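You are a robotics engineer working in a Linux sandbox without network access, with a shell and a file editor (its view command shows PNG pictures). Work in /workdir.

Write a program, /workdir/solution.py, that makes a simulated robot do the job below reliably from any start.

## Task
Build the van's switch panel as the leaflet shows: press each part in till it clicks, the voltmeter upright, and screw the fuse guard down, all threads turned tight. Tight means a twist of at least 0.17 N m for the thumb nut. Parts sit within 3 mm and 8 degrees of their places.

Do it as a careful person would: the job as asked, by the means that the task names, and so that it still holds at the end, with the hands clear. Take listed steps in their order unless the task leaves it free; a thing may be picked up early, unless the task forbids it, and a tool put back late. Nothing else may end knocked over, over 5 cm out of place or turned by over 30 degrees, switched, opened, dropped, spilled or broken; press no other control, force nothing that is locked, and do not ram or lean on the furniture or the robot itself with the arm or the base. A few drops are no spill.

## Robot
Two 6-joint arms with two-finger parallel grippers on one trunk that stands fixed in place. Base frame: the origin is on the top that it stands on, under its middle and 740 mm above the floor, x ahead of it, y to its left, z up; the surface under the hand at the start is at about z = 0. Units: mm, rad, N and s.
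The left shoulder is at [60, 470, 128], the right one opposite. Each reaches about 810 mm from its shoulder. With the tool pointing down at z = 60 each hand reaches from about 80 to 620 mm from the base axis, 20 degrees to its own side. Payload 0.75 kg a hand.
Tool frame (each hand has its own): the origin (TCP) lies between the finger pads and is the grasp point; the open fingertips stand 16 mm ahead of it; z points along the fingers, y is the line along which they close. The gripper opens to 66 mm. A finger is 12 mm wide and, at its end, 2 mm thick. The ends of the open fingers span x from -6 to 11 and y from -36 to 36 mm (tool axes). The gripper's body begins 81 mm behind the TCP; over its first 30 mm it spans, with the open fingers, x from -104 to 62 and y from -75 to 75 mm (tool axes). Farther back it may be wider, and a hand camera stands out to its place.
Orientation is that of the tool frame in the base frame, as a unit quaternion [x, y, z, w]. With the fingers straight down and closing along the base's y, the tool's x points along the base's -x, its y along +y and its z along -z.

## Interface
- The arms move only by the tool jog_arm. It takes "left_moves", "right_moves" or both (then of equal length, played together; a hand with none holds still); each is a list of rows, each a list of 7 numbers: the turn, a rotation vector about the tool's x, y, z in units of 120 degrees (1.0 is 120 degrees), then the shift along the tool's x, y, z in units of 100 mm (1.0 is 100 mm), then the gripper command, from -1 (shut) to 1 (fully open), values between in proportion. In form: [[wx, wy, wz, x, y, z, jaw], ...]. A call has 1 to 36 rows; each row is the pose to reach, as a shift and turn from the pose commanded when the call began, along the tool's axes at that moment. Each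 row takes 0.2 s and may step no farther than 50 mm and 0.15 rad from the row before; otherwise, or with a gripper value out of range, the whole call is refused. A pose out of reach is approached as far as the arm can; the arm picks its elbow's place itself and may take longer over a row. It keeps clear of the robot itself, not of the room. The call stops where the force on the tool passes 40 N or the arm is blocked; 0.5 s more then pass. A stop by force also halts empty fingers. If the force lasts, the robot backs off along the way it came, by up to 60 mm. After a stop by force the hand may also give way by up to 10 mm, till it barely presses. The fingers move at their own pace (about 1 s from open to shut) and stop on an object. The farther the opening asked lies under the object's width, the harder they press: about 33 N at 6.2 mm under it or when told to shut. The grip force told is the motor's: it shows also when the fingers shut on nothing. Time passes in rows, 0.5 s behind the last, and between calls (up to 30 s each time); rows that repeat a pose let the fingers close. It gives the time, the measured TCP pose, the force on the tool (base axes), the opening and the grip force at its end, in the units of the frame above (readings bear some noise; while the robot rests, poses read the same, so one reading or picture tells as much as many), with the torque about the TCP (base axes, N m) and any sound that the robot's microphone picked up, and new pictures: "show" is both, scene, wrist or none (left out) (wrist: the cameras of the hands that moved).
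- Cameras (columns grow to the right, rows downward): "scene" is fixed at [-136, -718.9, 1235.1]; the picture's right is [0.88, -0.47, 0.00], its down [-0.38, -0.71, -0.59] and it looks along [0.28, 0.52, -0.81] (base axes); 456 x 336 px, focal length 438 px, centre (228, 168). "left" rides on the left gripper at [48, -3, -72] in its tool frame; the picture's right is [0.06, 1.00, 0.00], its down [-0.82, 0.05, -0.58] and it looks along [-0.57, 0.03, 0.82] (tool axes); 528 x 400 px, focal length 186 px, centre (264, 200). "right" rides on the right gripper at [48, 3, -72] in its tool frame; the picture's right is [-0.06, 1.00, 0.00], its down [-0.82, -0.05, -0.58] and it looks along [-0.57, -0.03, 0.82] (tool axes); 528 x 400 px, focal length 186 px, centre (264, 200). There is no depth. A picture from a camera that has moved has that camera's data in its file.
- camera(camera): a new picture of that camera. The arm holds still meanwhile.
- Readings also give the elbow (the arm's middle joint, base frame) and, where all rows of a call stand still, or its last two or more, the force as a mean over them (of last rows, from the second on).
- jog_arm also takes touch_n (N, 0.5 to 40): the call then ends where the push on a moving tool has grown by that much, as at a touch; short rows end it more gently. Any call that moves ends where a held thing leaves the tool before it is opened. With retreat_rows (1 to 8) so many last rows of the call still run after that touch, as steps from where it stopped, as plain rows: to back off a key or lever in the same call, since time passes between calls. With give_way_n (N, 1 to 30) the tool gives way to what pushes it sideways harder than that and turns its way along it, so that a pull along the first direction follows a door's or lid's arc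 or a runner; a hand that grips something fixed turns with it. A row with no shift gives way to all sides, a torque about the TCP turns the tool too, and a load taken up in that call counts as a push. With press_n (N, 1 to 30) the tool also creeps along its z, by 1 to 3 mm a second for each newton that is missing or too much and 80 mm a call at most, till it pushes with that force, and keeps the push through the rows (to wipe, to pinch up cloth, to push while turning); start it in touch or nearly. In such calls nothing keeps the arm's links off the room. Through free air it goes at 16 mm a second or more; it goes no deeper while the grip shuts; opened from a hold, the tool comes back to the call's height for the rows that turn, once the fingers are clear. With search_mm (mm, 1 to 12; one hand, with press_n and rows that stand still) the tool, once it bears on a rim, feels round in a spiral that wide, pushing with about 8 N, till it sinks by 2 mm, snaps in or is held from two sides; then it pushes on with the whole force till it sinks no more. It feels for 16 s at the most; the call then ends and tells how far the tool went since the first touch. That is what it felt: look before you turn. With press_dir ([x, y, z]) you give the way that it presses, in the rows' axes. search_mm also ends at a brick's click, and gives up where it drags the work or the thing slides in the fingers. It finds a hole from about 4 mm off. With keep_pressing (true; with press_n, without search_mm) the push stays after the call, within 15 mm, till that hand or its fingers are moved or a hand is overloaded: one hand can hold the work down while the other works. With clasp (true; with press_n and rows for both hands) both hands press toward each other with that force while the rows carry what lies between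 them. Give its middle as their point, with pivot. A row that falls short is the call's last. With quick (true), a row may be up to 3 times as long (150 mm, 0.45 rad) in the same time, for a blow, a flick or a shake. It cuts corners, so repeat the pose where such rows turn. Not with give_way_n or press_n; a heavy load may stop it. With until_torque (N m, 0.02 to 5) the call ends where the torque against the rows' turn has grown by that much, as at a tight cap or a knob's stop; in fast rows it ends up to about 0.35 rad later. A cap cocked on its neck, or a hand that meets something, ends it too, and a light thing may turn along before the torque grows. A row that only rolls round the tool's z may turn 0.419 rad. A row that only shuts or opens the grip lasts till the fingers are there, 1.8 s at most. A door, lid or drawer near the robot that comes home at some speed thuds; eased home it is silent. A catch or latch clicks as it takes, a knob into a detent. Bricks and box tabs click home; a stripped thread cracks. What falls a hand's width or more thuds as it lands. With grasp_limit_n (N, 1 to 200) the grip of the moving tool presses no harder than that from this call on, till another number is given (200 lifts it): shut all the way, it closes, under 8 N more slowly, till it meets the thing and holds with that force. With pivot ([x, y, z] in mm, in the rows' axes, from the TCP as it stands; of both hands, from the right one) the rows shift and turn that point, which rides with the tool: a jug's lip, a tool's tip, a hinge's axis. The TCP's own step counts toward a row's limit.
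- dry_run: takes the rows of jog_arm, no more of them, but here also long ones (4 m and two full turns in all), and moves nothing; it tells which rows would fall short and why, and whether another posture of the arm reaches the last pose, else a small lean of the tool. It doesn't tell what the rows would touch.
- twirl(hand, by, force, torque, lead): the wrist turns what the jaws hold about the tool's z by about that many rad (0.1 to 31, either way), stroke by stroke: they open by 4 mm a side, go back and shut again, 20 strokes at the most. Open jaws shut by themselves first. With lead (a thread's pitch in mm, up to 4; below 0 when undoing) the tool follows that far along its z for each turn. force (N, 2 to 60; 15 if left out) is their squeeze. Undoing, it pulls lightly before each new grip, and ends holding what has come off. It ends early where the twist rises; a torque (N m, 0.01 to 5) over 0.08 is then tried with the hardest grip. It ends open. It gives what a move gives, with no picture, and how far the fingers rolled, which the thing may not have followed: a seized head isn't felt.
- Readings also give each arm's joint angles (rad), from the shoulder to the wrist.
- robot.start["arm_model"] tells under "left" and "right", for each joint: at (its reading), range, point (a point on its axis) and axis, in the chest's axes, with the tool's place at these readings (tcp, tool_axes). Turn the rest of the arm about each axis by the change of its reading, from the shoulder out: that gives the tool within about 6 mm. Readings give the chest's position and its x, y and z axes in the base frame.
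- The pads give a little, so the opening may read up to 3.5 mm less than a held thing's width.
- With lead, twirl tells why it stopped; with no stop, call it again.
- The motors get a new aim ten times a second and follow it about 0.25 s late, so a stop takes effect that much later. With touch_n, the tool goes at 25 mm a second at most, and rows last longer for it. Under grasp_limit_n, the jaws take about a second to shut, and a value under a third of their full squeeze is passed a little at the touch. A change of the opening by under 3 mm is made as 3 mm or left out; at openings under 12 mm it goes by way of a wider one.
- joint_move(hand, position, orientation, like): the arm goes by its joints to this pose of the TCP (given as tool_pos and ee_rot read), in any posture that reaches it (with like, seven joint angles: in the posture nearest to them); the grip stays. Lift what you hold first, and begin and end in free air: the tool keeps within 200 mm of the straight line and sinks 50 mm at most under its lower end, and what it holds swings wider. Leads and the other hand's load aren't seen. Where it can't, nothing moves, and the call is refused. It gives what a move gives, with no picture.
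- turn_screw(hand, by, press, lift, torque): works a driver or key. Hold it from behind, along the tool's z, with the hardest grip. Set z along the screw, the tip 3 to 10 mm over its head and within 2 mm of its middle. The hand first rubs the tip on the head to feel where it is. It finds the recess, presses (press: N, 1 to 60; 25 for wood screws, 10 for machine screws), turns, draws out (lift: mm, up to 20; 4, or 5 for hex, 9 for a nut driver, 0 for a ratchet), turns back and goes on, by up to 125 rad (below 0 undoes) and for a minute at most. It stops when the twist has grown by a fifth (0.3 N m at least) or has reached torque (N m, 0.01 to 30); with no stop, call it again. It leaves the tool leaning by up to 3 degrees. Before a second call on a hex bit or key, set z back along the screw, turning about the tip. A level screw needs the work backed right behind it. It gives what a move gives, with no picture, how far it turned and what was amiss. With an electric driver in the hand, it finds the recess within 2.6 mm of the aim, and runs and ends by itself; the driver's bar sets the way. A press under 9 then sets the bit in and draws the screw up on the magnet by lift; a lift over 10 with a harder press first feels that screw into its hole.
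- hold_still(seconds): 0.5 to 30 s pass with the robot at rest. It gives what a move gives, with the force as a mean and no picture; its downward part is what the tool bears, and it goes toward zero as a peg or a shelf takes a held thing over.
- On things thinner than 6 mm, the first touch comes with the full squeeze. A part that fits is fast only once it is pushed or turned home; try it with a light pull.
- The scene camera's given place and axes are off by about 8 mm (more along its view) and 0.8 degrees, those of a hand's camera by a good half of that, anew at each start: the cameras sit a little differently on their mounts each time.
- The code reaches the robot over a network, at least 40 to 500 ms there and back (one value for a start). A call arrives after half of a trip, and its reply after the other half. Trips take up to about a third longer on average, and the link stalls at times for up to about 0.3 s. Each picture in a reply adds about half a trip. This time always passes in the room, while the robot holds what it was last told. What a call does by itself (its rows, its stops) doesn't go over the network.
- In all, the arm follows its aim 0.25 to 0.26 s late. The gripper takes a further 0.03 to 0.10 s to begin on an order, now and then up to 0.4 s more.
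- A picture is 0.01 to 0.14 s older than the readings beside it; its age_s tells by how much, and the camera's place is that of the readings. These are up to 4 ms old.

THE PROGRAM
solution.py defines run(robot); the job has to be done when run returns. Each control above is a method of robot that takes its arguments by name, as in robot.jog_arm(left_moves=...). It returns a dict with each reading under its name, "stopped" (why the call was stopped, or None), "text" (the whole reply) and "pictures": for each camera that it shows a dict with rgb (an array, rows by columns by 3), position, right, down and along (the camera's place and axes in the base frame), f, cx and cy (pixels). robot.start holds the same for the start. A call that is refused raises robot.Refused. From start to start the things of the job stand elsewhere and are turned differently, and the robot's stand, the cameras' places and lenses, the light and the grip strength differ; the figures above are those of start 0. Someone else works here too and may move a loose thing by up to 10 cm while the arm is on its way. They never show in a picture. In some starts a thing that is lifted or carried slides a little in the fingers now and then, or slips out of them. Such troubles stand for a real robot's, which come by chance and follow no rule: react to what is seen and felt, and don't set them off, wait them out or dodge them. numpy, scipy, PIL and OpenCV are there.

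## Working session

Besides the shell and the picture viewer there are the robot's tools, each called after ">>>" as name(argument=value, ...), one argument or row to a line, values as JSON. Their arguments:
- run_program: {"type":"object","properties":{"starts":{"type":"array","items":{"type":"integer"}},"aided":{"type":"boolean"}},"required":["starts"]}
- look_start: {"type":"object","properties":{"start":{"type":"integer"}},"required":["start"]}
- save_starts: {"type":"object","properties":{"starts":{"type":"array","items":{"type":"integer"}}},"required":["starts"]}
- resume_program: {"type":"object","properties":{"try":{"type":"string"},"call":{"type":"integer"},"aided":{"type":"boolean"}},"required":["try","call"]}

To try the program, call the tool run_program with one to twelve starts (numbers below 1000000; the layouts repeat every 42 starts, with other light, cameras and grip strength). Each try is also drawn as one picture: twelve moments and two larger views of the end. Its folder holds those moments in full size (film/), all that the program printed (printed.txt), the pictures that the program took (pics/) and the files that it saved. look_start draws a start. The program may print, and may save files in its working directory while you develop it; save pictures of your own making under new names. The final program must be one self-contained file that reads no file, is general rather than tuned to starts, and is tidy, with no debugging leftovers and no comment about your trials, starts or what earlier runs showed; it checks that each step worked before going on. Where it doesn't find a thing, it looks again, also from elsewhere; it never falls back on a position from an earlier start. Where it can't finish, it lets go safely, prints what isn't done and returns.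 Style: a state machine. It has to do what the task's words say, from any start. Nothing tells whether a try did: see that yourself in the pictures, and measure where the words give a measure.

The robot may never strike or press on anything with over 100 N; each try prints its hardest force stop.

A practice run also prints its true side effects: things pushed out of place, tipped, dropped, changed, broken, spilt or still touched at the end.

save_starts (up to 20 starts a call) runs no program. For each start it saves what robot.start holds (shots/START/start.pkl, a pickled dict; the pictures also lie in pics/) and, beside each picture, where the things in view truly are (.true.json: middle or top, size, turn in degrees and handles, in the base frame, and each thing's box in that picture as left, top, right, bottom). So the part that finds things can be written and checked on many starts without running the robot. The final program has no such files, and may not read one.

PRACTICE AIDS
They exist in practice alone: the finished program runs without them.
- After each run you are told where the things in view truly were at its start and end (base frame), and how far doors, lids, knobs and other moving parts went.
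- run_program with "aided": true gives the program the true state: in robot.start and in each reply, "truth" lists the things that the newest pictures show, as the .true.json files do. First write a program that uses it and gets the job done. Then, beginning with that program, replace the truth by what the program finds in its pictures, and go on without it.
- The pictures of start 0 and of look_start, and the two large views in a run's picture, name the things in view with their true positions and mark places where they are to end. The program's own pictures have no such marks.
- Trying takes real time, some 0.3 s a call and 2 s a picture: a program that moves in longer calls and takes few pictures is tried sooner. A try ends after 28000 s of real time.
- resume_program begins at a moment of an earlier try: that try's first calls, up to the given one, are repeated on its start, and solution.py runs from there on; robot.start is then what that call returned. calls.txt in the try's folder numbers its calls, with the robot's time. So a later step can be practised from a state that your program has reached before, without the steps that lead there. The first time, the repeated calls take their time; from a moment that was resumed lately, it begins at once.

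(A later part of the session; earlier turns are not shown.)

```bash
cd /workdir && cat src/a_base.py src/b_kit.py src/c_scene.py
```

```text
"""Builds the van's switch panel with two arms and their hand cameras.

All places are in the bench frame: its origin lies on the bench under the middle of the
console, x points away from the robot, y to its left, z up. Each arm learns where it stands in
that frame, and how far its joints and its camera are off, by looking at the console.
Lengths are in mm, angles in rad unless a name or a call says degrees.
"""
import copy
import itertools
from collections import Counter
from dataclasses import dataclass, field, replace
from functools import cache, cached_property

import cv2
import numpy as np
from scipy.linalg import block_diag
from scipy.ndimage import gaussian_filter1d
from scipy.optimize import least_squares
from scipy.spatial import ConvexHull
from scipy.spatial.transform import Rotation


class Setback(Exception):
    """A step did not work out; the state machine decides what to do next."""


# ----------------------------------------------------------------------------------------------
# Poses, as 4 x 4 matrices
# ----------------------------------------------------------------------------------------------

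def pose(axes=np.eye(3), place=(0, 0, 0)):
    result = np.eye(4)
    result[:3, :3] = axes
    result[:3, 3] = place
    return result


def shift(x, y, z):
    return pose(place=(x, y, z))


def spin(vector):
    return cv2.Rodrigues(np.array(vector, float))[0]


def spin_vector(axes):
    return Rotation.from_matrix(axes[:3, :3]).as_rotvec()


def turn(axis, angle):
    """The pose that is turned by an angle about the coordinate axis 0, 1 or 2."""
    result = np.eye(4)
    i, j = (axis + 1) % 3, (axis + 2) % 3
    result[i, i] = result[j, j] = np.cos(angle)
    result[j, i] = np.sin(angle)
    result[i, j] = -result[j, i]
    return result


def turn_deg(axis, degrees):
    return turn(axis, np.radians(degrees))


def nudge(step):
    """The pose of a rotation vector followed by a shift."""
    return pose(spin(step[:3]), step[3:6])


def difference(start, end):
    """The step that nudges one pose into another, in the axes of the first."""
    step = inverse(start) @ end
    return np.r_[spin_vector(step), step[:3, 3]]


def inverse(frame):
    return pose(frame[:3, :3].T, -frame[:3, :3].T @ frame[:3, 3])


def carry(frame, points):
    return np.asarray(points) @ frame[:3, :3].T + frame[:3, 3]


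def unit(vectors):
    vectors = np.asarray(vectors, float)
    return vectors / np.maximum(np.linalg.norm(vectors, axis=-1, keepdims=True), 1e-12)


def length(vector):
    return float(np.linalg.norm(vector))


def wrap(angle, period=2 * np.pi):
    return (angle + period / 2) % period - period / 2


def heading(vector):
    return np.arctan2(vector[1], vector[0])


def lean(vector):
    """The angle in degrees between a unit vector and straight up."""
    return np.degrees(np.arccos(np.clip(vector[2], -1, 1)))


DOWN = turn_deg(1, 180)


# ----------------------------------------------------------------------------------------------
# Arm kinematics
# ----------------------------------------------------------------------------------------------

UPPER_ARM, ELBOW_SET, FOREARM, HAND_LENGTH = 300.0, 60.0, 300.0, 199.7
FLANGE = turn_deg(1, 90)
FOOT_RADIUS = 103.0
HAND_BOX = np.array(list(itertools.product((-32, 0, 32), (-68, -34, 0, 34, 68), (-15, -120))))


class Linkage:
    """One arm's six joints, as its motors read them, in the robot's base frame."""

    def __init__(self, name, start):
        model = start["arm_model"][name]
        self.shoulder = np.add(start["chest position"], model["point"][1])
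        self.sense = np.sign(model["axis"][0][2])
        self.low, self.high = np.delete(model["range"], 2, axis=0).T

    def frames(self, q):
        waist = shift(*self.shoulder) @ turn(2, self.sense * q[0])
        upper = waist @ turn(1, q[1])
        elbow = upper @ shift(ELBOW_SET, 0, UPPER_ARM) @ turn(1, q[2] - np.pi / 2)
        wrist = elbow @ shift(FOREARM, 0, 0) @ turn(0, self.sense * q[3])
        hand = wrist @ turn(1, q[4])
        tool = hand @ turn(0, self.sense * q[5]) @ shift(HAND_LENGTH, 0, 0) @ FLANGE
        return waist, upper, elbow, wrist, hand, tool

    def tool(self, q):
        return self.frames(q)[-1]

    def axes(self, q):
        """A point on each joint's axis, the axis itself, and the tool's pose."""
        frames = self.frames(q)
        columns = ((2, self.sense), (1, 1), (1, 1), (0, self.sense), (1, 1), (2, self.sense))
        axes = np.array([frame[:3, i] * sign for frame, (i, sign) in zip(frames, columns)])
        return np.array([frame[:3, 3] for frame in frames]), axes, frames[-1]

    def sharpened(self, q, tool):
        """Joint readings made finer by the reading of the tool's pose."""
        points, axes, own = self.axes(q)
        slopes = np.vstack([axes.T / 7e-4, np.cross(axes, own[:3, 3] - points).T / 0.06, np.eye(6) / 5e-4])
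        errors = np.r_[spin_vector(tool @ inverse(own)) / 7e-4, (tool - own)[:3, 3] / 0.06, np.zeros(6)]
        return q + np.linalg.lstsq(slopes, errors, rcond=None)[0]

    def weight_torques(self, q):
        points, axes, tool = self.axes(q)
        weights = (((points[1] + points[2]) / 2, 8.0, 1), ((points[2] + points[3]) / 2, 9.0, 2),
                   (carry(tool, (0, 0, -110)), 9.0, 5))
        torques = np.zeros(6)
        for centre, weight, last_joint in weights:
            arms = centre - points
            about = (axes[:, 1] * arms[:, 0] - axes[:, 0] * arms[:, 1]) * weight / 1000
            torques[:last_joint + 1] += about[:last_joint + 1]
        return torques

    def solutions(self, tool):
        """The elbow-up joint angles that give a tool pose, whatever the joints' ranges."""
        wrist = carry(tool, (0, 0, -HAND_LENGTH)) - self.shoulder
        out, span, upper = np.hypot(*wrist[:2]), length(wrist), np.hypot(UPPER_ARM, ELBOW_SET)
        if not 60 < span < upper + FOREARM - 0.2:
            return []
        waist = heading(wrist)
        rise = np.arctan2(wrist[2], out) + np.arccos(
            (upper ** 2 + span ** 2 - FOREARM ** 2) / (2 * upper * span))
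        shoulder = np.pi / 2 - rise - np.arctan2(ELBOW_SET, UPPER_ARM)
        pitch = -np.arctan2(wrist[2] - upper * np.sin(rise), out - upper * np.cos(rise))
        m = (turn(2, waist) @ turn(1, pitch))[:3, :3].T @ tool[:3, :3] @ FLANGE[:3, :3].T
        return [np.array([self.sense * waist, shoulder, pitch - shoulder + np.pi / 2,
                          self.sense * np.arctan2(s * m[1, 0], -s * m[2, 0]),
                          s * np.arccos(np.clip(m[0, 0], -1, 1)),
                          self.sense * np.arctan2(s * m[0, 1], s * m[0, 2])]) for s in (1, -1)]

    def nearest(self, tool, q):
        found = [q + wrap(option - q) for option in self.solutions(tool)]
        return min(found, key=lambda option: np.abs(option - q).sum()) if found else None

    def room(self, q):
        """How far the joint nearest to its stop is from it."""
        return float(np.minimum(q - self.low, self.high - q).min())

    def too_near_foot(self, q):
        """Whether the robot would hold the hand back from the foot of its own arm."""
        if q[2] < 2.2:
            return False
        x, y, z = (carry(self.tool(q), HAND_BOX) - self.shoulder).T
        return bool(((np.hypot(x, y) < FOOT_RADIUS) & (z < 10)).any())


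# ----------------------------------------------------------------------------------------------
# Shapes
# ----------------------------------------------------------------------------------------------

class Solid:
    """A painted box between two corners."""

    def __init__(self, paint, size, heights, at=(0, 0)):
        half = np.multiply(size, (0.5, 0.5))
        self.paint = paint
        self.low, self.high = np.r_[np.subtract(at, half), heights[0]], np.r_[at + half, heights[1]]
        self.middle, self.half = (self.low + self.high) / 2, (self.high - self.low) / 2

    def corners(self):
        return np.array(list(itertools.product(*zip(self.low, self.high))))

    def hull(self):
        return self.corners()

    def spans(self, eye, rays):
        first, second = (self.low - eye) / rays, (self.high - eye) / rays
        return np.minimum(first, second), np.maximum(first, second)

    def entry(self, eye, rays):
        """How far along each ray the solid begins; infinite where the ray misses it."""
        near, far = self.spans(eye, rays)
        near = np.maximum(np.maximum(near[..., 0], near[..., 1]), near[..., 2])
        far = np.minimum(np.minimum(far[..., 0], far[..., 1]), far[..., 2])
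        return np.where((near < far) & (near > 0), near, np.inf)

    def edges(self, eye, spacing):
        """Points on the edges that the eye faces, and the edges' directions."""
        points, directions = [], []
        for axis, signs in itertools.product(range(3), itertools.product((-1, 1), repeat=2)):
            corner = np.insert(signs, axis, 0)
            if (corner * (eye - self.middle) > self.half).any():
                count = int(2 * self.half[axis] / spacing)
                along = np.eye(3)[axis]
                points.append(self.middle + (corner + np.outer(spread(count), along)) * self.half)
                directions += [along] * count
        return np.vstack(points + [np.zeros((0, 3))]), np.reshape(directions, (-1, 3))


class Drum(Solid):
    """A painted cylinder along z."""

    def hull(self):
        angles = np.pi * spread(36)
        return self.middle + self.half * [(np.cos(a), np.sin(a), end) for a in angles for end in (-1, 1)]

    def spans(self, eye, rays):
        near, far = super().spans(eye, rays)
        x, y = eye[..., 0] - self.middle[0], eye[..., 1] - self.middle[1]
        speed, ahead = rays[..., 0] ** 2 + rays[..., 1] ** 2, -rays[..., 0] * x - rays[..., 1] * y
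        chord = np.sqrt(np.maximum(ahead ** 2 - speed * (x ** 2 + y ** 2 - self.half[0] ** 2), 0))
        near[..., 0], far[..., 0] = (ahead - chord) / speed, (ahead + chord) / speed
        return near, far

    def edges(self, eye, spacing):
        offset, radius = eye - self.middle, self.half[0]
        angles = np.pi * spread(int(2 * np.pi * radius / spacing))
        outward = np.c_[np.cos(angles), np.sin(angles), 0 * angles]
        points, directions = [], []
        for end in (-1, 1):
            faced = outward[(outward @ offset > radius) | (end * offset[2] > self.half[2])]
            points.append(self.middle + radius * faced + (0, 0, end * self.half[2]))
            directions.append(np.cross((0, 0, 1), faced))
        if length(offset[:2]) > radius:
            heights = spread(int(2 * self.half[2] / spacing)) * self.half[2]
            for angle in heading(offset) + np.array([-1, 1]) * np.arccos(radius / length(offset[:2])):
                points.append(self.middle + [(radius * np.cos(angle), radius * np.sin(angle), 0)]
                              + np.outer(heights, (0, 0, 1)))
                directions.append(np.tile((0, 0, 1), (len(heights), 1)))
        return np.vstack(points), np.vstack(directions)


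def spread(count):
    """So many evenly spaced values that lie well inside -1 to 1."""
    return (2 * np.arange(count) + 1) / max(count, 1) - 1


def first_hit(solids, eye, rays):
    """The index of the solid that each ray meets first, -1 for none, and how far along it."""
    rays = np.where(rays == 0, 1e-9, rays)
    entries = np.array([solid.entry(eye, rays) for solid in solids])
    depth = entries.min(0)
    return np.where(np.isfinite(depth), entries.argmin(0), -1), depth


# ----------------------------------------------------------------------------------------------
# The kit
# ----------------------------------------------------------------------------------------------

MAT, RACK, FACE = 9.0, 17.0, 53.0
MAT_SIZE, MAT_AT, RACK_SIZE, RACK_AT = (280.0, 860.0), (-10.0, 0.0), (19.0, 191.0), (0.2, 310.0)
CONSOLE, GUARD = (150.0, 320.0), (205.0, 26.0)
COLUMNS = (108.0, 69.0, 30.0, -9.0)
ROCKER_ROW, FUSE_ROW = 33.9, -46.0
ROCKER_HOLE, ROUND_HOLE = (36.2, 20.8), 28.4
ROUND_HOLES = {"voltmeter": (33.9, -78.0), "charger": (33.9, -130.0), "outlet": (-40.0, -130.0)}
SHAFT, SHAFT_TOP = (-40.0, -85.0), FACE + 13
STUDS, STUD_TOP = ((-46.0, 140.0), (-46.0, -41.0)), FACE + 25


def floor_height(points):
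    """The height of the bench, the mat or the console under points, a little inside their rims."""
    height = 0.0
    for size, at, top in ((MAT_SIZE, MAT_AT, MAT), (RACK_SIZE, RACK_AT, RACK), (CONSOLE, (0, 0), FACE)):
        inside = (np.multiply(size, 0.5) - abs(points[..., :2] - at)).min(-1)
        height = np.where((inside > -1.5) & (points[..., 2] > top - 2) | (inside > 2.5), top, height)
    return height


@dataclass(eq=False)
class Part:
    """A part of the kit. Its own z points up when it is seated, its x along its longer side.

    It meets the console at the height "entry" above its seat, and the fingers bring it down to
    "leeway" above it. The voltmeter's "dial" is the angle from its x to the top of its scale.
    "decoys" are spots where it was sought in vain, "picks" the tool poses that were tried on it.
    """
    name: str
    kind: str
    solids: list
    seat: np.ndarray
    entry: float
    leeway: float
    unseen: tuple = ()
    place: np.ndarray = None
    dial: float = None
    done: bool = False
    tumbled: bool = False
    decoys: list = field(default_factory=list)
    picks: list = field(default_factory=list)

    @property
    def round(self):
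        return isinstance(self.solids[0], Drum)

    @property
    def colour(self):
        """The paint by which the part is best told from the others."""
        return next((solid.paint for solid in self.solids if solid.paint not in ("black", "steel", "white", "hole")
                     and solid.half[2] > 0.5), "black")

    @property
    def half(self):
        return np.max([solid.high for solid in self.solids], axis=0)

    @cached_property
    def hull(self):
        return np.vstack([solid.hull() for solid in (*self.solids, *self.unseen) if solid.half[2] > 0.5])

    @cached_property
    def balls(self):
        """Balls without thickness all over the part's hull."""
        points = np.vstack([self.hull * (t, 1, 1) for t in np.linspace(1, 0, int(self.half[0] / 20) + 1)])
        return np.c_[points, np.zeros(len(points))]

    @cached_property
    def undersides(self):
        """The directions, in the part's frame, that can point down while it rests on level ground."""
        faces = np.unique(ConvexHull(self.hull).equations.round(3), axis=0)
        normals, depths = unit(faces[:, :3]), -faces[:, 3]
        return normals[depths < np.where(normals @ normals.T > 0.85, depths, np.inf).min(1) + 0.01]

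    @property
    def halfway(self):
        """The height above its seat under which the part has surely found its way in."""
        return (self.entry + self.leeway) / 2

    @property
    def started(self):
        """Whether the part was last seen standing in its seat, whether or not it is home."""
        foot = carry(self.place, (0, 0, -self.half[2])) - carry(self.seat, (0, 0, -self.half[2]))
        return length(foot[:2]) < 3 and lean(self.place[:3, 2]) < 20 and foot[2] < self.halfway + 2

    def askew(self, place):
        """By how many degrees a pose turns the voltmeter's scale from upright."""
        return wrap(np.degrees(heading(place[:3, 0])) + self.dial, 360)

    def toppled(self, place):
        """The pose turned on to its nearest underside."""
        down = place[:3, :3] @ self.undersides[(self.undersides @ place[2, :3]).argmin()]
        axis = np.cross(down, (0, 0, -1))
        return pose(spin(unit(axis) * np.arctan2(length(axis), -down[2])) @ place[:3, :3], place[:3, 3])

    def on_level_ground(self, place):
        return np.ptp(floor_height(carry(place, 1.15 * self.hull) + (0, 0, 100))) == 0

    def wobble(self, place):
        """By how many degrees a pose on level ground misses a stable one."""
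        return lean(self.toppled(place)[:3, :3] @ place[2, :3]) if self.on_level_ground(place) else 0.0

    def hover(self, places):
        """How far the part's lowest point is above the bench, the mat or the console in each pose."""
        points = self.hull @ places[..., :3, :3].swapaxes(-1, -2) + places[..., None, :3, 3]
        return (points[..., 2] - floor_height(points)).min(-1)

    def bodies(self, place=None):
        return [(self.place if place is None else place, solid) for solid in (*self.solids, *self.unseen)]


def discs(height, *layers):
    return [Drum(paint, size, (height - 0.1, height + 0.02 * (i + 1))) for i, (paint, size) in enumerate(layers)]


def kit():
    """The parts in the leaflet's order."""
    parts = []
    for colour, y in zip(("yellow", "blue", "green", "red"), COLUMNS):
        solids = [Solid("black", (35.0, 20.2), (-17, 5)), Solid(colour, (43.2, 24), (5, 7.3)),
                  Solid(colour, (36.6, 19.4), (7.3, 16.6))]
        parts.append(Part(colour + " rocker", "rocker", solids, shift(ROCKER_ROW, y, FACE - 5), 22, 11))
    tops = {"voltmeter": [("steel", 33.4), ("white", 31)], "charger": [("teal", 33.4), ("black", 25)],
            "outlet": [("black", 33.4), ("white", 21.3), ("black", 18.2), ("brass", 4)]}
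    for name, ((bezel, size), *layers) in tops.items():
        solids = [Drum("black", 27.7, (-17, 6.5)), Drum(bezel, 35.6, (6.5, 15.6)), Drum(bezel, size, (15.6, 16.7))]
        seat = shift(*ROUND_HOLES[name], FACE - 6.5)
        parts.append(Part(name, "module", solids + discs(16.7, *layers), seat, 23.5, 6))
    solids = [Drum("black", 24, (-8, 7)), Drum("black", 22.6, (7, 8)), Drum("hole", 6, (-8.02, -7.9))]
    parts.append(Part("knob", "knob", solids, shift(*SHAFT, FACE + 10), 11, 4))
    for colour, y in zip(("orange", "red", "brown", "blue"), COLUMNS):
        solids = [Solid(colour, (18.9, 4.9), (-2.7, 9.5))]
        solids += [Solid("steel", (5.3, 0.8), (-9.5, -2.7), (x, 0)) for x in (-4.55, 4.55)]
        seat = shift(FUSE_ROW, y, FACE + 2.7) @ turn_deg(2, 90)
        parts.append(Part(colour + " fuse", "fuse", solids, seat, 6.8, 5.5))
    seat = shift(*np.mean(STUDS, axis=0), FACE + 9) @ turn_deg(2, 90)
    solids = [Solid("clear", GUARD, (8.9, 9))] + [Drum("any", 6.4, (8.9, 9.02), (x, 0)) for x in (-90.5, 90.5)]
    parts.append(Part("guard", "guard", solids, seat, STUD_TOP - FACE, 1, (Solid("any", GUARD, (-9, 8.9)),)))
    for name, stud in zip(("left nut", "right nut"), STUDS):
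        solids = [Drum("brass", 25, (-3.5, 6.5)), Drum("brass", 12, (-6.5, -3.5)), *discs(6.5, ("hole", 6))]
        parts.append(Part(name, "nut", solids, shift(*stud, FACE + 24), 7.5, 6))
    return parts


def furniture(robot_foot):
    """All that stands fixed on the bench, as (pose, solid)."""
    solids = [Solid("table", (760, 1190), (-50, 0)),
              Solid("wood", MAT_SIZE, (0, MAT - 0.1), MAT_AT), Solid("mat", MAT_SIZE, (MAT - 0.1, MAT), MAT_AT),
              Solid("wood", CONSOLE, (MAT, FACE - 3)), Solid("white", CONSOLE, (FACE - 3, FACE)),
              Solid("any", RACK_SIZE, (MAT, RACK), RACK_AT),
              Drum("any", 12, (FACE, FACE + 1.5), SHAFT), Drum("any", 6, (FACE, SHAFT_TOP), SHAFT)]
    solids += [Drum("any", 6, (FACE, STUD_TOP), stud) for stud in STUDS]
    solids += [Solid("any", (11, 25), (FACE, FACE + 3.3), (FUSE_ROW, y)) for y in COLUMNS]
    solids += [Solid("any", (72, 160), (FACE - 1, FACE + 0.1), (17, 50)), Solid("any", (50, 90), (FACE - 1, FACE + 0.1), (26, -104)),
               Solid("any", (50, 86), (FACE - 1, FACE + 0.1), (-48, -108))]
    solids += [Solid("black", (26, 26), (MAT, MAT + 14), (69 * i, 154 * j)) for i in (-1, 1) for j in (-1, 1)]
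    bodies = [(np.eye(4), solid) for solid in solids]
    bodies.append((shift(148, 15, 0) @ turn_deg(1, 30), Solid("any", (140, 500), (0, 320), (70, 0))))
    foot = shift(*robot_foot[:2], 0)
    bodies += [(foot, Drum("any", 110, (0, 30))), (foot, Drum("any", 60, (0, 600)))]
    bodies += [(foot, Drum("black", size, (0, height), (60, 470 * side)))
               for size, height in ((200, 20), (150, 160)) for side in (-1, 1)]
    return bodies


# ----------------------------------------------------------------------------------------------
# What is in the way
# ----------------------------------------------------------------------------------------------

FULL_OPENING, FINGERTIP, PAD_MIDDLE = 66.0, 16.0, 3.0
SIDE_MARGIN = 1.5


def finger_balls():
    """Balls (x, y, z, radius) that cover the finger on the +y side, with y counted from its pad."""
    balls = []
    for back in (0, 3, 6, 10, 15, 21, 28, 36, 46, 58, 72, 86):
        taper = min(back, 55)
        for x in np.linspace(-2.4 - 0.36 * taper, 8.2 + 0.26 * taper, 4):
            balls += [(x, y, FINGERTIP - back, 0.07 * back) for y in (0.1 * taper, 2.2 + 0.38 * back)]
    return np.array(balls)


def body_balls():
    """Balls that cover the gripper's body, its camera and the wrist, in the tool's frame."""
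    blocks = (((-24, 20), (-67, 67), (-92, -89)), ((52, 54), (0, 0), (-86, -80)),
              ((-96, -30), (-15, 15), (-122, -89)))
    balls = [(*point, 16) for block in blocks
             for point in itertools.product(*(np.linspace(a, b, int((b - a) / 16) + 2) for a, b in block))]
    return np.unique(balls + [(0, 0, z, 55) for z in (-140, -170, -200)], axis=0)


FINGER_BALLS, BODY_BALLS = finger_balls(), body_balls()


def finger_pair(opening):
    finger = FINGER_BALLS + (0, opening / 2, 0, 0)
    return np.vstack([finger, finger * (1, -1, 1, 1)])


def moved(frame, balls):
    return np.c_[carry(frame, balls[:, :3]), balls[:, 3]]


class Scene:
    """Placed solids, to keep clear of and to see things against."""

    def __init__(self, bodies):
        self.bodies = bodies
        self.axes = np.array([place[:3, :3] for place, _ in bodies])
        self.middles = np.array([carry(place, solid.middle) for place, solid in bodies])
        self.round = np.array([isinstance(solid, Drum) for _, solid in bodies])
        self.halves = np.array([solid.half for _, solid in bodies]) + SIDE_MARGIN * (abs(self.axes[:, 2]) < 0.9)

    def gaps(self, points, chosen):
        local = abs(np.matmul(points - self.middles[chosen, None], self.axes[chosen]))
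        drums = self.round[chosen]
        local[drums, :, 0], local[drums, :, 1] = np.hypot(local[drums, :, 0], local[drums, :, 1]), -1e3
        beyond = local - self.halves[chosen, None]
        return np.sqrt((np.maximum(beyond, 0) ** 2).sum(2)) + np.minimum(beyond.max(2), 0)

    def slack(self, balls, enough=20.0):
        """The least gap between any ball and any solid, up to what is enough."""
        middle = balls[:, :3].mean(0, keepdims=True)
        extent = (np.linalg.norm(balls[:, :3] - middle, axis=1) + balls[:, 3]).max()
        near = np.flatnonzero(self.gaps(middle, np.arange(len(self.bodies)))[:, 0] < extent + enough)
        return float((self.gaps(balls[:, :3], near) - balls[:, 3]).min(initial=enough))

    def depths(self, eye, rays):
        """How far along each ray each solid begins."""
        return np.array([first_hit([solid], carry(inverse(place), eye), rays @ place[:3, :3])[1]
                         for place, solid in self.bodies])

    def floor(self, x, y):
        """The height of the topmost surface at a place."""
        return 400 - float(self.depths(np.array([x, y, 400.0]), np.array([[0.0, 0.0, -1.0]])).min(initial=400))
```

```bash
cd /workdir && cat src/d_view.py src/e_survey.py
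```

```text
# ----------------------------------------------------------------------------------------------
# Pictures
# ----------------------------------------------------------------------------------------------

FINGER_OUTLINE = np.array([(19.6, 21.4, -35), (8.1, 3.3, 15), (8.2, 0.5, 16.4), (-2.0, 0.1, 15.6),
                           (-20.4, 5.0, -35), (-24, 3, -55)])


def sample(image, pixels):
    """The image's values at pixel positions, which may come in an array of any shape."""
    flat = (pixels.reshape(-1, 2) - 0.5).astype(np.float32)
    grid = np.vstack([flat, np.zeros((1024 - len(flat) % 1024, 2), np.float32)])
    values = cv2.remap(image, grid.reshape(-1, 1024, 2), None, cv2.INTER_LINEAR,
                       borderMode=cv2.BORDER_REPLICATE)
    values = values.reshape(-1, *image.shape[2:])[:len(flat)]
    return values.reshape(pixels.shape[:-1] + image.shape[2:])


class View:
    """A hand camera's picture, with the arm's joints and opening when it was taken."""

    def __init__(self, picture, arm):
        self.rgb = np.asarray(picture["rgb"]).astype(np.float32)
        self.focal = picture["f"]
        self.centre = np.array([picture["cx"], picture["cy"]])
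        self.arm = arm
        self.joints = arm.joints
        self.opening = arm.opening
        self.tool = arm.tool_at(self.joints)
        self.camera = self.tool @ arm.mount()
        self.free = self.beside_fingers()

    def beside_fingers(self):
        """One where the picture shows the room, zero where it shows the hand."""
        to_camera, (rows, columns) = inverse(self.arm.mount()), self.rgb.shape[:2]
        free = np.zeros((rows, columns), np.uint8)
        free[1:-1, 1:-1] = 1
        for side, border in ((-1, -columns), (1, 2 * columns)):
            outline = self.pixels(carry(to_camera, (FINGER_OUTLINE + (0, self.opening / 2, 0)) * (1, side, 1)))
            outline = np.vstack([outline, (outline[-1, 0], rows), (border, rows), (border, outline[0, 1])])
            cv2.fillPoly(free, [np.round((outline - 0.5) * 16).astype(np.int32)], 0, shift=4)
        return cv2.erode(free, np.ones((3, 3))).astype(np.float32)

    def pixels(self, seen):
        """The pixels of points that are given in the camera's frame."""
        return self.centre + self.focal * seen[..., :2] / np.maximum(seen[..., 2:], 1.0)

    def project(self, points):
        return self.pixels(carry(inverse(self.camera), points))

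    def rays(self, pixels):
        flat = (np.asarray(pixels, float) - self.centre) / self.focal
        return np.concatenate([flat, np.ones_like(flat[..., :1])], -1) @ self.camera[:3, :3].T

    def on_level(self, pixels, height):
        """Where the rays through pixels meet a level plane; far off where they miss it."""
        rays, eye = self.rays(pixels), self.camera[:3, 3]
        return eye + rays * (height - eye[2]) / np.minimum(rays[..., 2:], -1e-3)

    def shows(self, points):
        return sample(self.free, self.project(points)) > 0.99

    def across(self, seen, along):
        """Pixels of edge points in the camera's frame, and the edge's direction and normal there."""
        pixels = self.pixels(seen)
        tangents = unit(self.pixels(seen + 0.1 * along) - pixels)
        return pixels, tangents, np.c_[-tangents[:, 1], tangents[:, 0]]

    def slopes(self, seen, normals):
        """How pixels move along their normals as points in the camera's frame move."""
        depth = seen[:, 2:]
        return self.focal / depth * np.c_[normals, -(normals * seen[:, :2]).sum(1, keepdims=True) / depth]


def profiles(image, pixels, tangents, normals, reach):
    """Offsets across edges, every half pixel, and the image's values a pixel before and after each."""
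    steps = np.arange(-reach - 1, reach + 1.01, 0.5)
    line = pixels[:, None] + steps[:, None] * normals[:, None]
    values = sum(sample(image, line + side * tangents[:, None]) for side in (-1, 0, 1)) / 3
    return steps[2:-2], values[:, :-4], values[:, 4:]


def strongest(steps, strength, reach):
    """Offset and height of each profile's best peak, near ones preferred; no peak gives zero."""
    rows = np.arange(len(strength))
    best = (strength * np.exp(-0.5 * (steps / reach) ** 2)).argmax(1).clip(1, len(steps) - 2)
    before, peak, after = (strength[rows, best + i] for i in (-1, 0, 1))
    fine = np.clip(0.5 * (before - after) / np.minimum(before - 2 * peak + after, -1e-6), -1, 1)
    return steps[best] + 0.5 * fine, np.where((peak >= before) & (peak >= after), peak, 0)


# ----------------------------------------------------------------------------------------------
# The console as a landmark
# ----------------------------------------------------------------------------------------------

def rectangle_marks(x, y, size_x, size_y, bright_side, spacing=3.0):
    marks = []
    for nx, ny in ((1, 0), (-1, 0), (0, 1), (0, -1)):
        span = (size_y if nx else size_x) - 2
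        count = max(1, int(span / spacing))
        for t in ((np.arange(count) + 0.5) / count - 0.5) * span:
            marks.append([(x + nx * size_x / 2 + abs(ny) * t, y + ny * size_y / 2 + abs(nx) * t, FACE),
                          (ny, nx, 0), (bright_side * nx, bright_side * ny, 0)])
    return marks


def circle_marks(x, y, diameter):
    angles = np.linspace(0, 2 * np.pi, 28, endpoint=False)
    return [[(x + diameter / 2 * c, y + diameter / 2 * s, FACE), (-s, c, 0), (c, s, 0)]
            for c, s in zip(np.cos(angles), np.sin(angles))]


def face_marks():
    """Points on the edges of the console's face, each with its edge's direction and its white side."""
    marks = rectangle_marks(0, 0, *CONSOLE, -1, spacing=5.0)
    for y in COLUMNS:
        marks += rectangle_marks(ROCKER_ROW, y, *ROCKER_HOLE, 1)
        marks += rectangle_marks(6.4, y, 3.3, 31.2, 1) + rectangle_marks(-16.6, y, 3.3, 23.8, 1)
    for x, y in ROUND_HOLES.values():
        marks += circle_marks(x, y, ROUND_HOLE)
    return np.array(marks)


def finger_marks(opening):
    """Points on the fingers' outlines in the tool's frame, in the same form."""
    marks = []
    for tip, root, bright, parts in ((1, 0, (1, 0, 0), np.linspace(0.05, 0.5, 20)),
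                                     (2, 3, (0, -1, 0), np.linspace(0.2, 0.7, 6)),
                                     (3, 4, (0, -1, 0), np.linspace(0.05, 0.5, 20))):
        start, along = FINGER_OUTLINE[tip] + (0, opening / 2, 0), FINGER_OUTLINE[root] - FINGER_OUTLINE[tip]
        marks += [[start + t * along, unit(along), bright] for t in parts]
    return np.vstack([marks, np.multiply(marks, (1, -1, 1))])


FACE_MARKS = face_marks()


def find_console(view):
    """Where the console lies in the view's frame, by its pattern alone: (score, pose)."""
    x, y = np.meshgrid(np.arange(-93, 94, 6.0), np.arange(-177, 178, 6.0))
    points = np.c_[x.ravel(), y.ravel(), np.full(x.size, FACE)]
    x, y = points[:, 0], points[:, 1]
    pattern = ((abs(x) < CONSOLE[0] / 2) & (abs(y) < CONSOLE[1] / 2)).astype(float)
    for column in COLUMNS:
        pattern[(abs(x - ROCKER_ROW) < ROCKER_HOLE[0] / 2) & (abs(y - column) < ROCKER_HOLE[1] / 2)] = -0.3
        pattern[(abs(x - FUSE_ROW) < 6) & (abs(y - column) < 12.5)] = 0
    for hole_x, hole_y in ROUND_HOLES.values():
        pattern[np.hypot(x - hole_x, y - hole_y) < ROUND_HOLE / 2] = -0.3
    white = cv2.GaussianBlur(view.rgb.min(2), (0, 0), 2)

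    def best_of(centre, yaws, spans, step):
        places = np.array([(a, b, 0) for a in np.arange(-spans[0], spans[0] + 1, step)
                           for b in np.arange(-spans[1], spans[1] + 1, step)]) + centre
        found = []
        for yaw in yaws:
            pixels = view.project(carry(turn_deg(2, yaw), points) + places[:, None])
            shown, seen = sample(view.free, pixels), sample(white, pixels)
            count = shown.sum(1, keepdims=True) + 1e-6
            seen = seen - (seen * shown).sum(1, keepdims=True) / count
            wanted = pattern - (pattern * shown).sum(1, keepdims=True) / count
            score = (seen * wanted * shown).sum(1) / np.sqrt(
                (seen ** 2 * shown).sum(1) * (wanted ** 2 * shown).sum(1) + 1e-6)
            score *= np.minimum(1, 2 * count[:, 0] / len(points))
            found.append((score.max(), yaw, places[score.argmax()]))
        return max(found, key=lambda item: item[0])

    _, yaw, place = best_of(np.zeros(3), range(-20, 21, 5), (100, 160), 10)
    score, yaw, place = best_of(place, yaw + np.arange(-4, 5, 2), (9, 9), 3)
    return score, shift(*place) @ turn_deg(2, yaw)


def sight_marks(view, marks, camera, free, reach):
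    """The camera's pose by known dark-to-light edges, and its covariance; None if they do not fit."""
    white, bloom, enough = view.rgb.min(2), 0.0, min(45, len(marks) // 3)
    points, along, bright = marks.transpose(1, 0, 2)
    trust = np.diag([3e4, 3e4, 3e4, 0.5, 0.5, 0.5, 20.0]) / reach ** 2
    for width in [w for w in (14, 10, 8, 6, 4, 3, 2, 2) if w <= reach]:
        seen = carry(inverse(camera), points)
        pixels, tangents, normals = view.across(seen, along @ camera[:3, :3])
        whiter = view.pixels(seen + 0.1 * bright @ camera[:3, :3]) - pixels
        normals *= np.sign((whiter * normals).sum(1, keepdims=True))
        steps, before, after = profiles(white, pixels, tangents, normals, width)
        offsets, strength = strongest(steps, after - before, width)
        good = (profiles(free, pixels, tangents, normals, width + 1)[1].min(1) > 0.99) & (strength > 25)
        good &= seen[:, 2] > 20
        if good.sum() < enough:
            return None
        found, normals = (pixels + offsets[:, None] * normals)[good], normals[good]
        for _ in range(4):
            seen = carry(inverse(camera), points[good])
            errors = ((found - view.pixels(seen)) * normals).sum(1) - bloom
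            slopes = view.slopes(seen, normals)
            jacobian = np.c_[np.cross(slopes, seen), -slopes, np.ones(len(seen))]
            weights = 1 / (1 + (5 * errors / width) ** 2) ** 2
            normal = jacobian.T @ (jacobian * weights[:, None]) + trust
            step = np.linalg.solve(normal, jacobian.T @ (weights * errors))
            camera, bloom = camera @ nudge(step), bloom + step[6]
    if (abs(errors) < 0.7).sum() < max(enough, 0.6 * len(errors)):
        return None
    return camera, np.linalg.inv(normal)[:6, :6]


# ----------------------------------------------------------------------------------------------
# Keeping track of the parts
# ----------------------------------------------------------------------------------------------

MAP_PITCH = 4.0
MAP = np.stack(np.meshgrid(np.arange(-340, 260, MAP_PITCH), np.arange(-590, 590, MAP_PITCH), [0.0],
                           indexing="ij"), -1)[:, :, 0]
MAP[..., 2] = floor_height(MAP + (0, 0, 100))
FAINT_FIT, GOOD_FIT = 0.12, 0.3


def paint_maps(paints, looks, height):
    """For each paint, the mean evidence of it at a height above each spot of the bench."""
    points = MAP + (0, 0, height)
    total, count = np.zeros((len(paints), *MAP.shape[:2])), np.full(MAP.shape[:2], 0.3)
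    for look in looks:
        seen = look.open_to(points) & (np.linalg.norm(points - look.view.camera[:3, 3], axis=-1) < 480)
        total[:, seen] += look.evidence([PAINT_NAMES.index(paint) for paint in paints], look.view.project(points[seen]))
        count += seen
    return total / count


def peaks(image, least, apart):
    """The map's cells at which an image has its high points, highest first."""
    tops = (image >= cv2.dilate(image, np.ones((2 * apart + 1,) * 2))) & (image > least)
    return sorted(map(tuple, np.argwhere(tops)), key=lambda cell: -image[cell])


def nearest_looks(looks, spot, count=4):
    seeing = [look for look in looks if look.open_to(spot[None], 15)[0]]
    return sorted(seeing, key=lambda look: length(look.view.camera[:3, 3] - spot))[:count]


def find_guard(part, looks):
    """The clear guard's pose, by a search for a strip of its size, and the fit's quality."""
    shown = paint_maps(["clear"], looks, 18)[0].clip(-0.4, 1)
    x, y = np.meshgrid(*[np.arange(-32, 33) * MAP_PITCH] * 2, indexing="ij")
    found = []
    for yaw in np.radians(np.arange(0, 180, 3)):
        along, across = abs(x * np.cos(yaw) + y * np.sin(yaw)), abs(y * np.cos(yaw) - x * np.sin(yaw))
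        strip, around = ((along < GUARD[0] / 2 + extra) & (across < GUARD[1] / 2 + extra) for extra in (0, 12))
        score = cv2.filter2D(shown, -1, (1.0 * strip - 0.5 * (around & ~strip)) / strip.sum())
        cell = np.unravel_index(score.argmax(), score.shape)
        found.append((score[cell], shift(*MAP[cell] + (0, 0, 9)) @ turn(2, yaw)))
    return fit_guard(part, settled(part, max(found, key=lambda item: item[0])[1]), looks)


def fit_guard(part, place, looks):
    """The guard's pose near a given one, and the fit's quality."""
    ends = [carry(place, (x, 0, 9)) for x in (-80, 0, 80)]
    looks = list({id(look): look for end in ends for look in nearest_looks(looks, end, 3)}.values())
    if not looks:
        return place, 0.0
    return max((refine(part, place @ shift(x, 0, 0), looks, (6, 4, 4, 3, 2, 1.5), spreads=(0.01, 0.1, 0.1, 10, 10, 3))
                for x in (-14, -7, 0, 7, 14)), key=lambda fit: fit[1])


class Bench:
    """The furniture, and the parts as they were last seen."""

    def __init__(self, robot_foot):
        self.fixed = furniture(robot_foot)
        self.parts = kit()

    def bodies(self, *without):
        return [body for part in self.parts if part.place is not None and part not in without for body in part.bodies()]

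    def scene(self, *without):
        return Scene(self.fixed + self.bodies(*without))

    def loose(self):
        return [part for part in self.parts if not part.done and part.place is not None]

    def lost(self):
        return [part for part in self.parts if not part.done and part.place is None]

    def looks(self, views):
        return [Look(view, self.scene(*self.loose())) for view in views]

    def amid_others(self, part, looks):
        return [look.including(self.bodies(part)) for look in looks]

    def refit(self, part, looks):
        """A part's pose near where it was last seen, and the fit's quality."""
        looks, spot = self.amid_others(part, looks), part.place[:3, 3]
        if part.kind == "guard":
            return fit_guard(part, part.place, looks)
        looks = nearest_looks(looks, spot)
        fits = [polish(part, [part.place], looks, Match(part, spot, looks, 36)), fit_near(part, spot, looks)]
        if length((part.place - part.seat)[:2, 3]) < 15:
            fits.append(fit_at_seat(part, looks))
        return max(fits, key=lambda fit: fit[1])

    def confirm(self, part, looks):
        """Corrects a part's pose by close looks; it is lost if they show nothing or another part there."""
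        place, quality = self.refit(part, looks)
        #dev dev.fit('close', part, place, self.amid_others(part, looks), quality, place[:3, 3] - part.place[:3, 3], round(lean(place[:3, 2])))
        if quality < GOOD_FIT:
            part.decoys.append(part.place[:3, 3])
        part.place = place if quality > GOOD_FIT else None
        looks = self.amid_others(part, looks)
        for other in self.parts:
            if part.place is not None and not other.done and other.kind == part.kind != "nut" and other is not part:
                if judge(other, place, looks, Match(other, place[:3, 3], looks, 36))[1] > quality + 0.04:
                    #dev log('it is the', other.name)
                    part.place, other.place = other.place, place
                    return self.confirm(other, looks)

    def review(self, looks, *besides):
        """Marks as lost the parts that are no longer where some looks should show them."""
        for part in self.loose():
            spot = part.place[:3, 3]
            near = [look for look in nearest_looks(self.amid_others(part, looks), spot)
                    if length(look.view.camera[:3, 3] - spot) < 280]
            if part not in besides and len(near) > 1 and part.kind != "guard":
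                if Match(part, spot, near).quality(part.place) < 0.1:
                    place, quality = self.refit(part, looks)
                    #dev log('review', part.name, round(quality, 2), place[:3, 3] - spot)
                    part.place = place if quality > GOOD_FIT else None

    def discover(self, looks, least):
        """Finds lost parts among what the looks show and the known things do not explain."""
        looks = [look.including(self.bodies()) for look in looks]
        for kinds in (("rocker", "module"), ("nut", "knob"), ("fuse",)):
            wanted = [part for part in self.lost() if part.kind in kinds]
            for quality, part, place in sorted(self.candidates(wanted, looks), key=lambda fit: -fit[0]):
                if quality > least and part.place is None and self.unclaimed(part, place[:3, 3]):
                    #dev log('found', part.name, round(quality, 2), place[:3, 3], round(lean(place[:3, 2])))
                    part.place = place
                    for look in looks:
                        look.add(part.bodies())
        for part in self.lost():
            if part.kind == "guard":
                place, quality = find_guard(part, looks)
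                #dev log('found', part.name, round(quality, 2), place[:3, 3], round(lean(place[:3, 2])))
                part.place = place if quality > least else None

    def unclaimed(self, part, spot):
        """Whether a spot is neither another part's nor one where a close look did not show this part."""
        return (all(length(other.place[:3, 3] - spot) > 9 + other.half[1] for other in self.loose())
                and sum(length(decoy - spot) < 15 for decoy in part.decoys) < 2)

    @staticmethod
    def candidates(parts, looks):
        """Fits of some parts at the spots that show most of their colours: (quality, part, pose)."""
        fits = []
        for colour, kind in sorted({(part.colour, part.kind) for part in parts}):
            alike = [part for part in parts if (part.colour, part.kind) == (colour, kind)]
            size, paints = alike[0].half[2], [colour] + ["white"] * (colour == "black" and kind == "module")
            heights = (4, 10) if kind == "fuse" else (size, 2 * size)
            layers = [cv2.GaussianBlur(paint_maps(paints, looks, height).max(0).clip(0), (0, 0), size / 2 / MAP_PITCH)
                      for height in heights]
            for cell in peaks(np.max(layers, axis=0), 0.12, 4)[:2 + 2 * len(alike)]:
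                spot = MAP[cell] + (0, 0, heights[np.argmax([layer[cell] for layer in layers])])
                for part in alike:
                    place, quality = fit_near(part, spot, nearest_looks(looks, spot))
                    fits.append((quality, part, place))
        return fits


def console_error(look, point):
    """By how much the console, near a point, lies off where the arm's readings put it."""
    view = look.view
    heights = view.camera[2, 3] + look.depth * look.rays[..., 2]
    clear = cv2.resize((heights < FACE + 1).astype(np.uint8), view.free.shape[::-1]) * view.free
    found = sight_marks(view, FACE_MARKS, view.camera, clear, 3)
    if found is None:
        return np.zeros(3)
    camera, spread_ = found
    seen = carry(inverse(camera), point)
    slopes = camera[:3, :3] @ np.c_[np.cross(np.eye(3), seen).T, np.eye(3)]
    return np.linalg.solve(np.eye(3) + slopes @ spread_ @ slopes.T / 0.8 ** 2, carry(view.camera, seen) - point)
```

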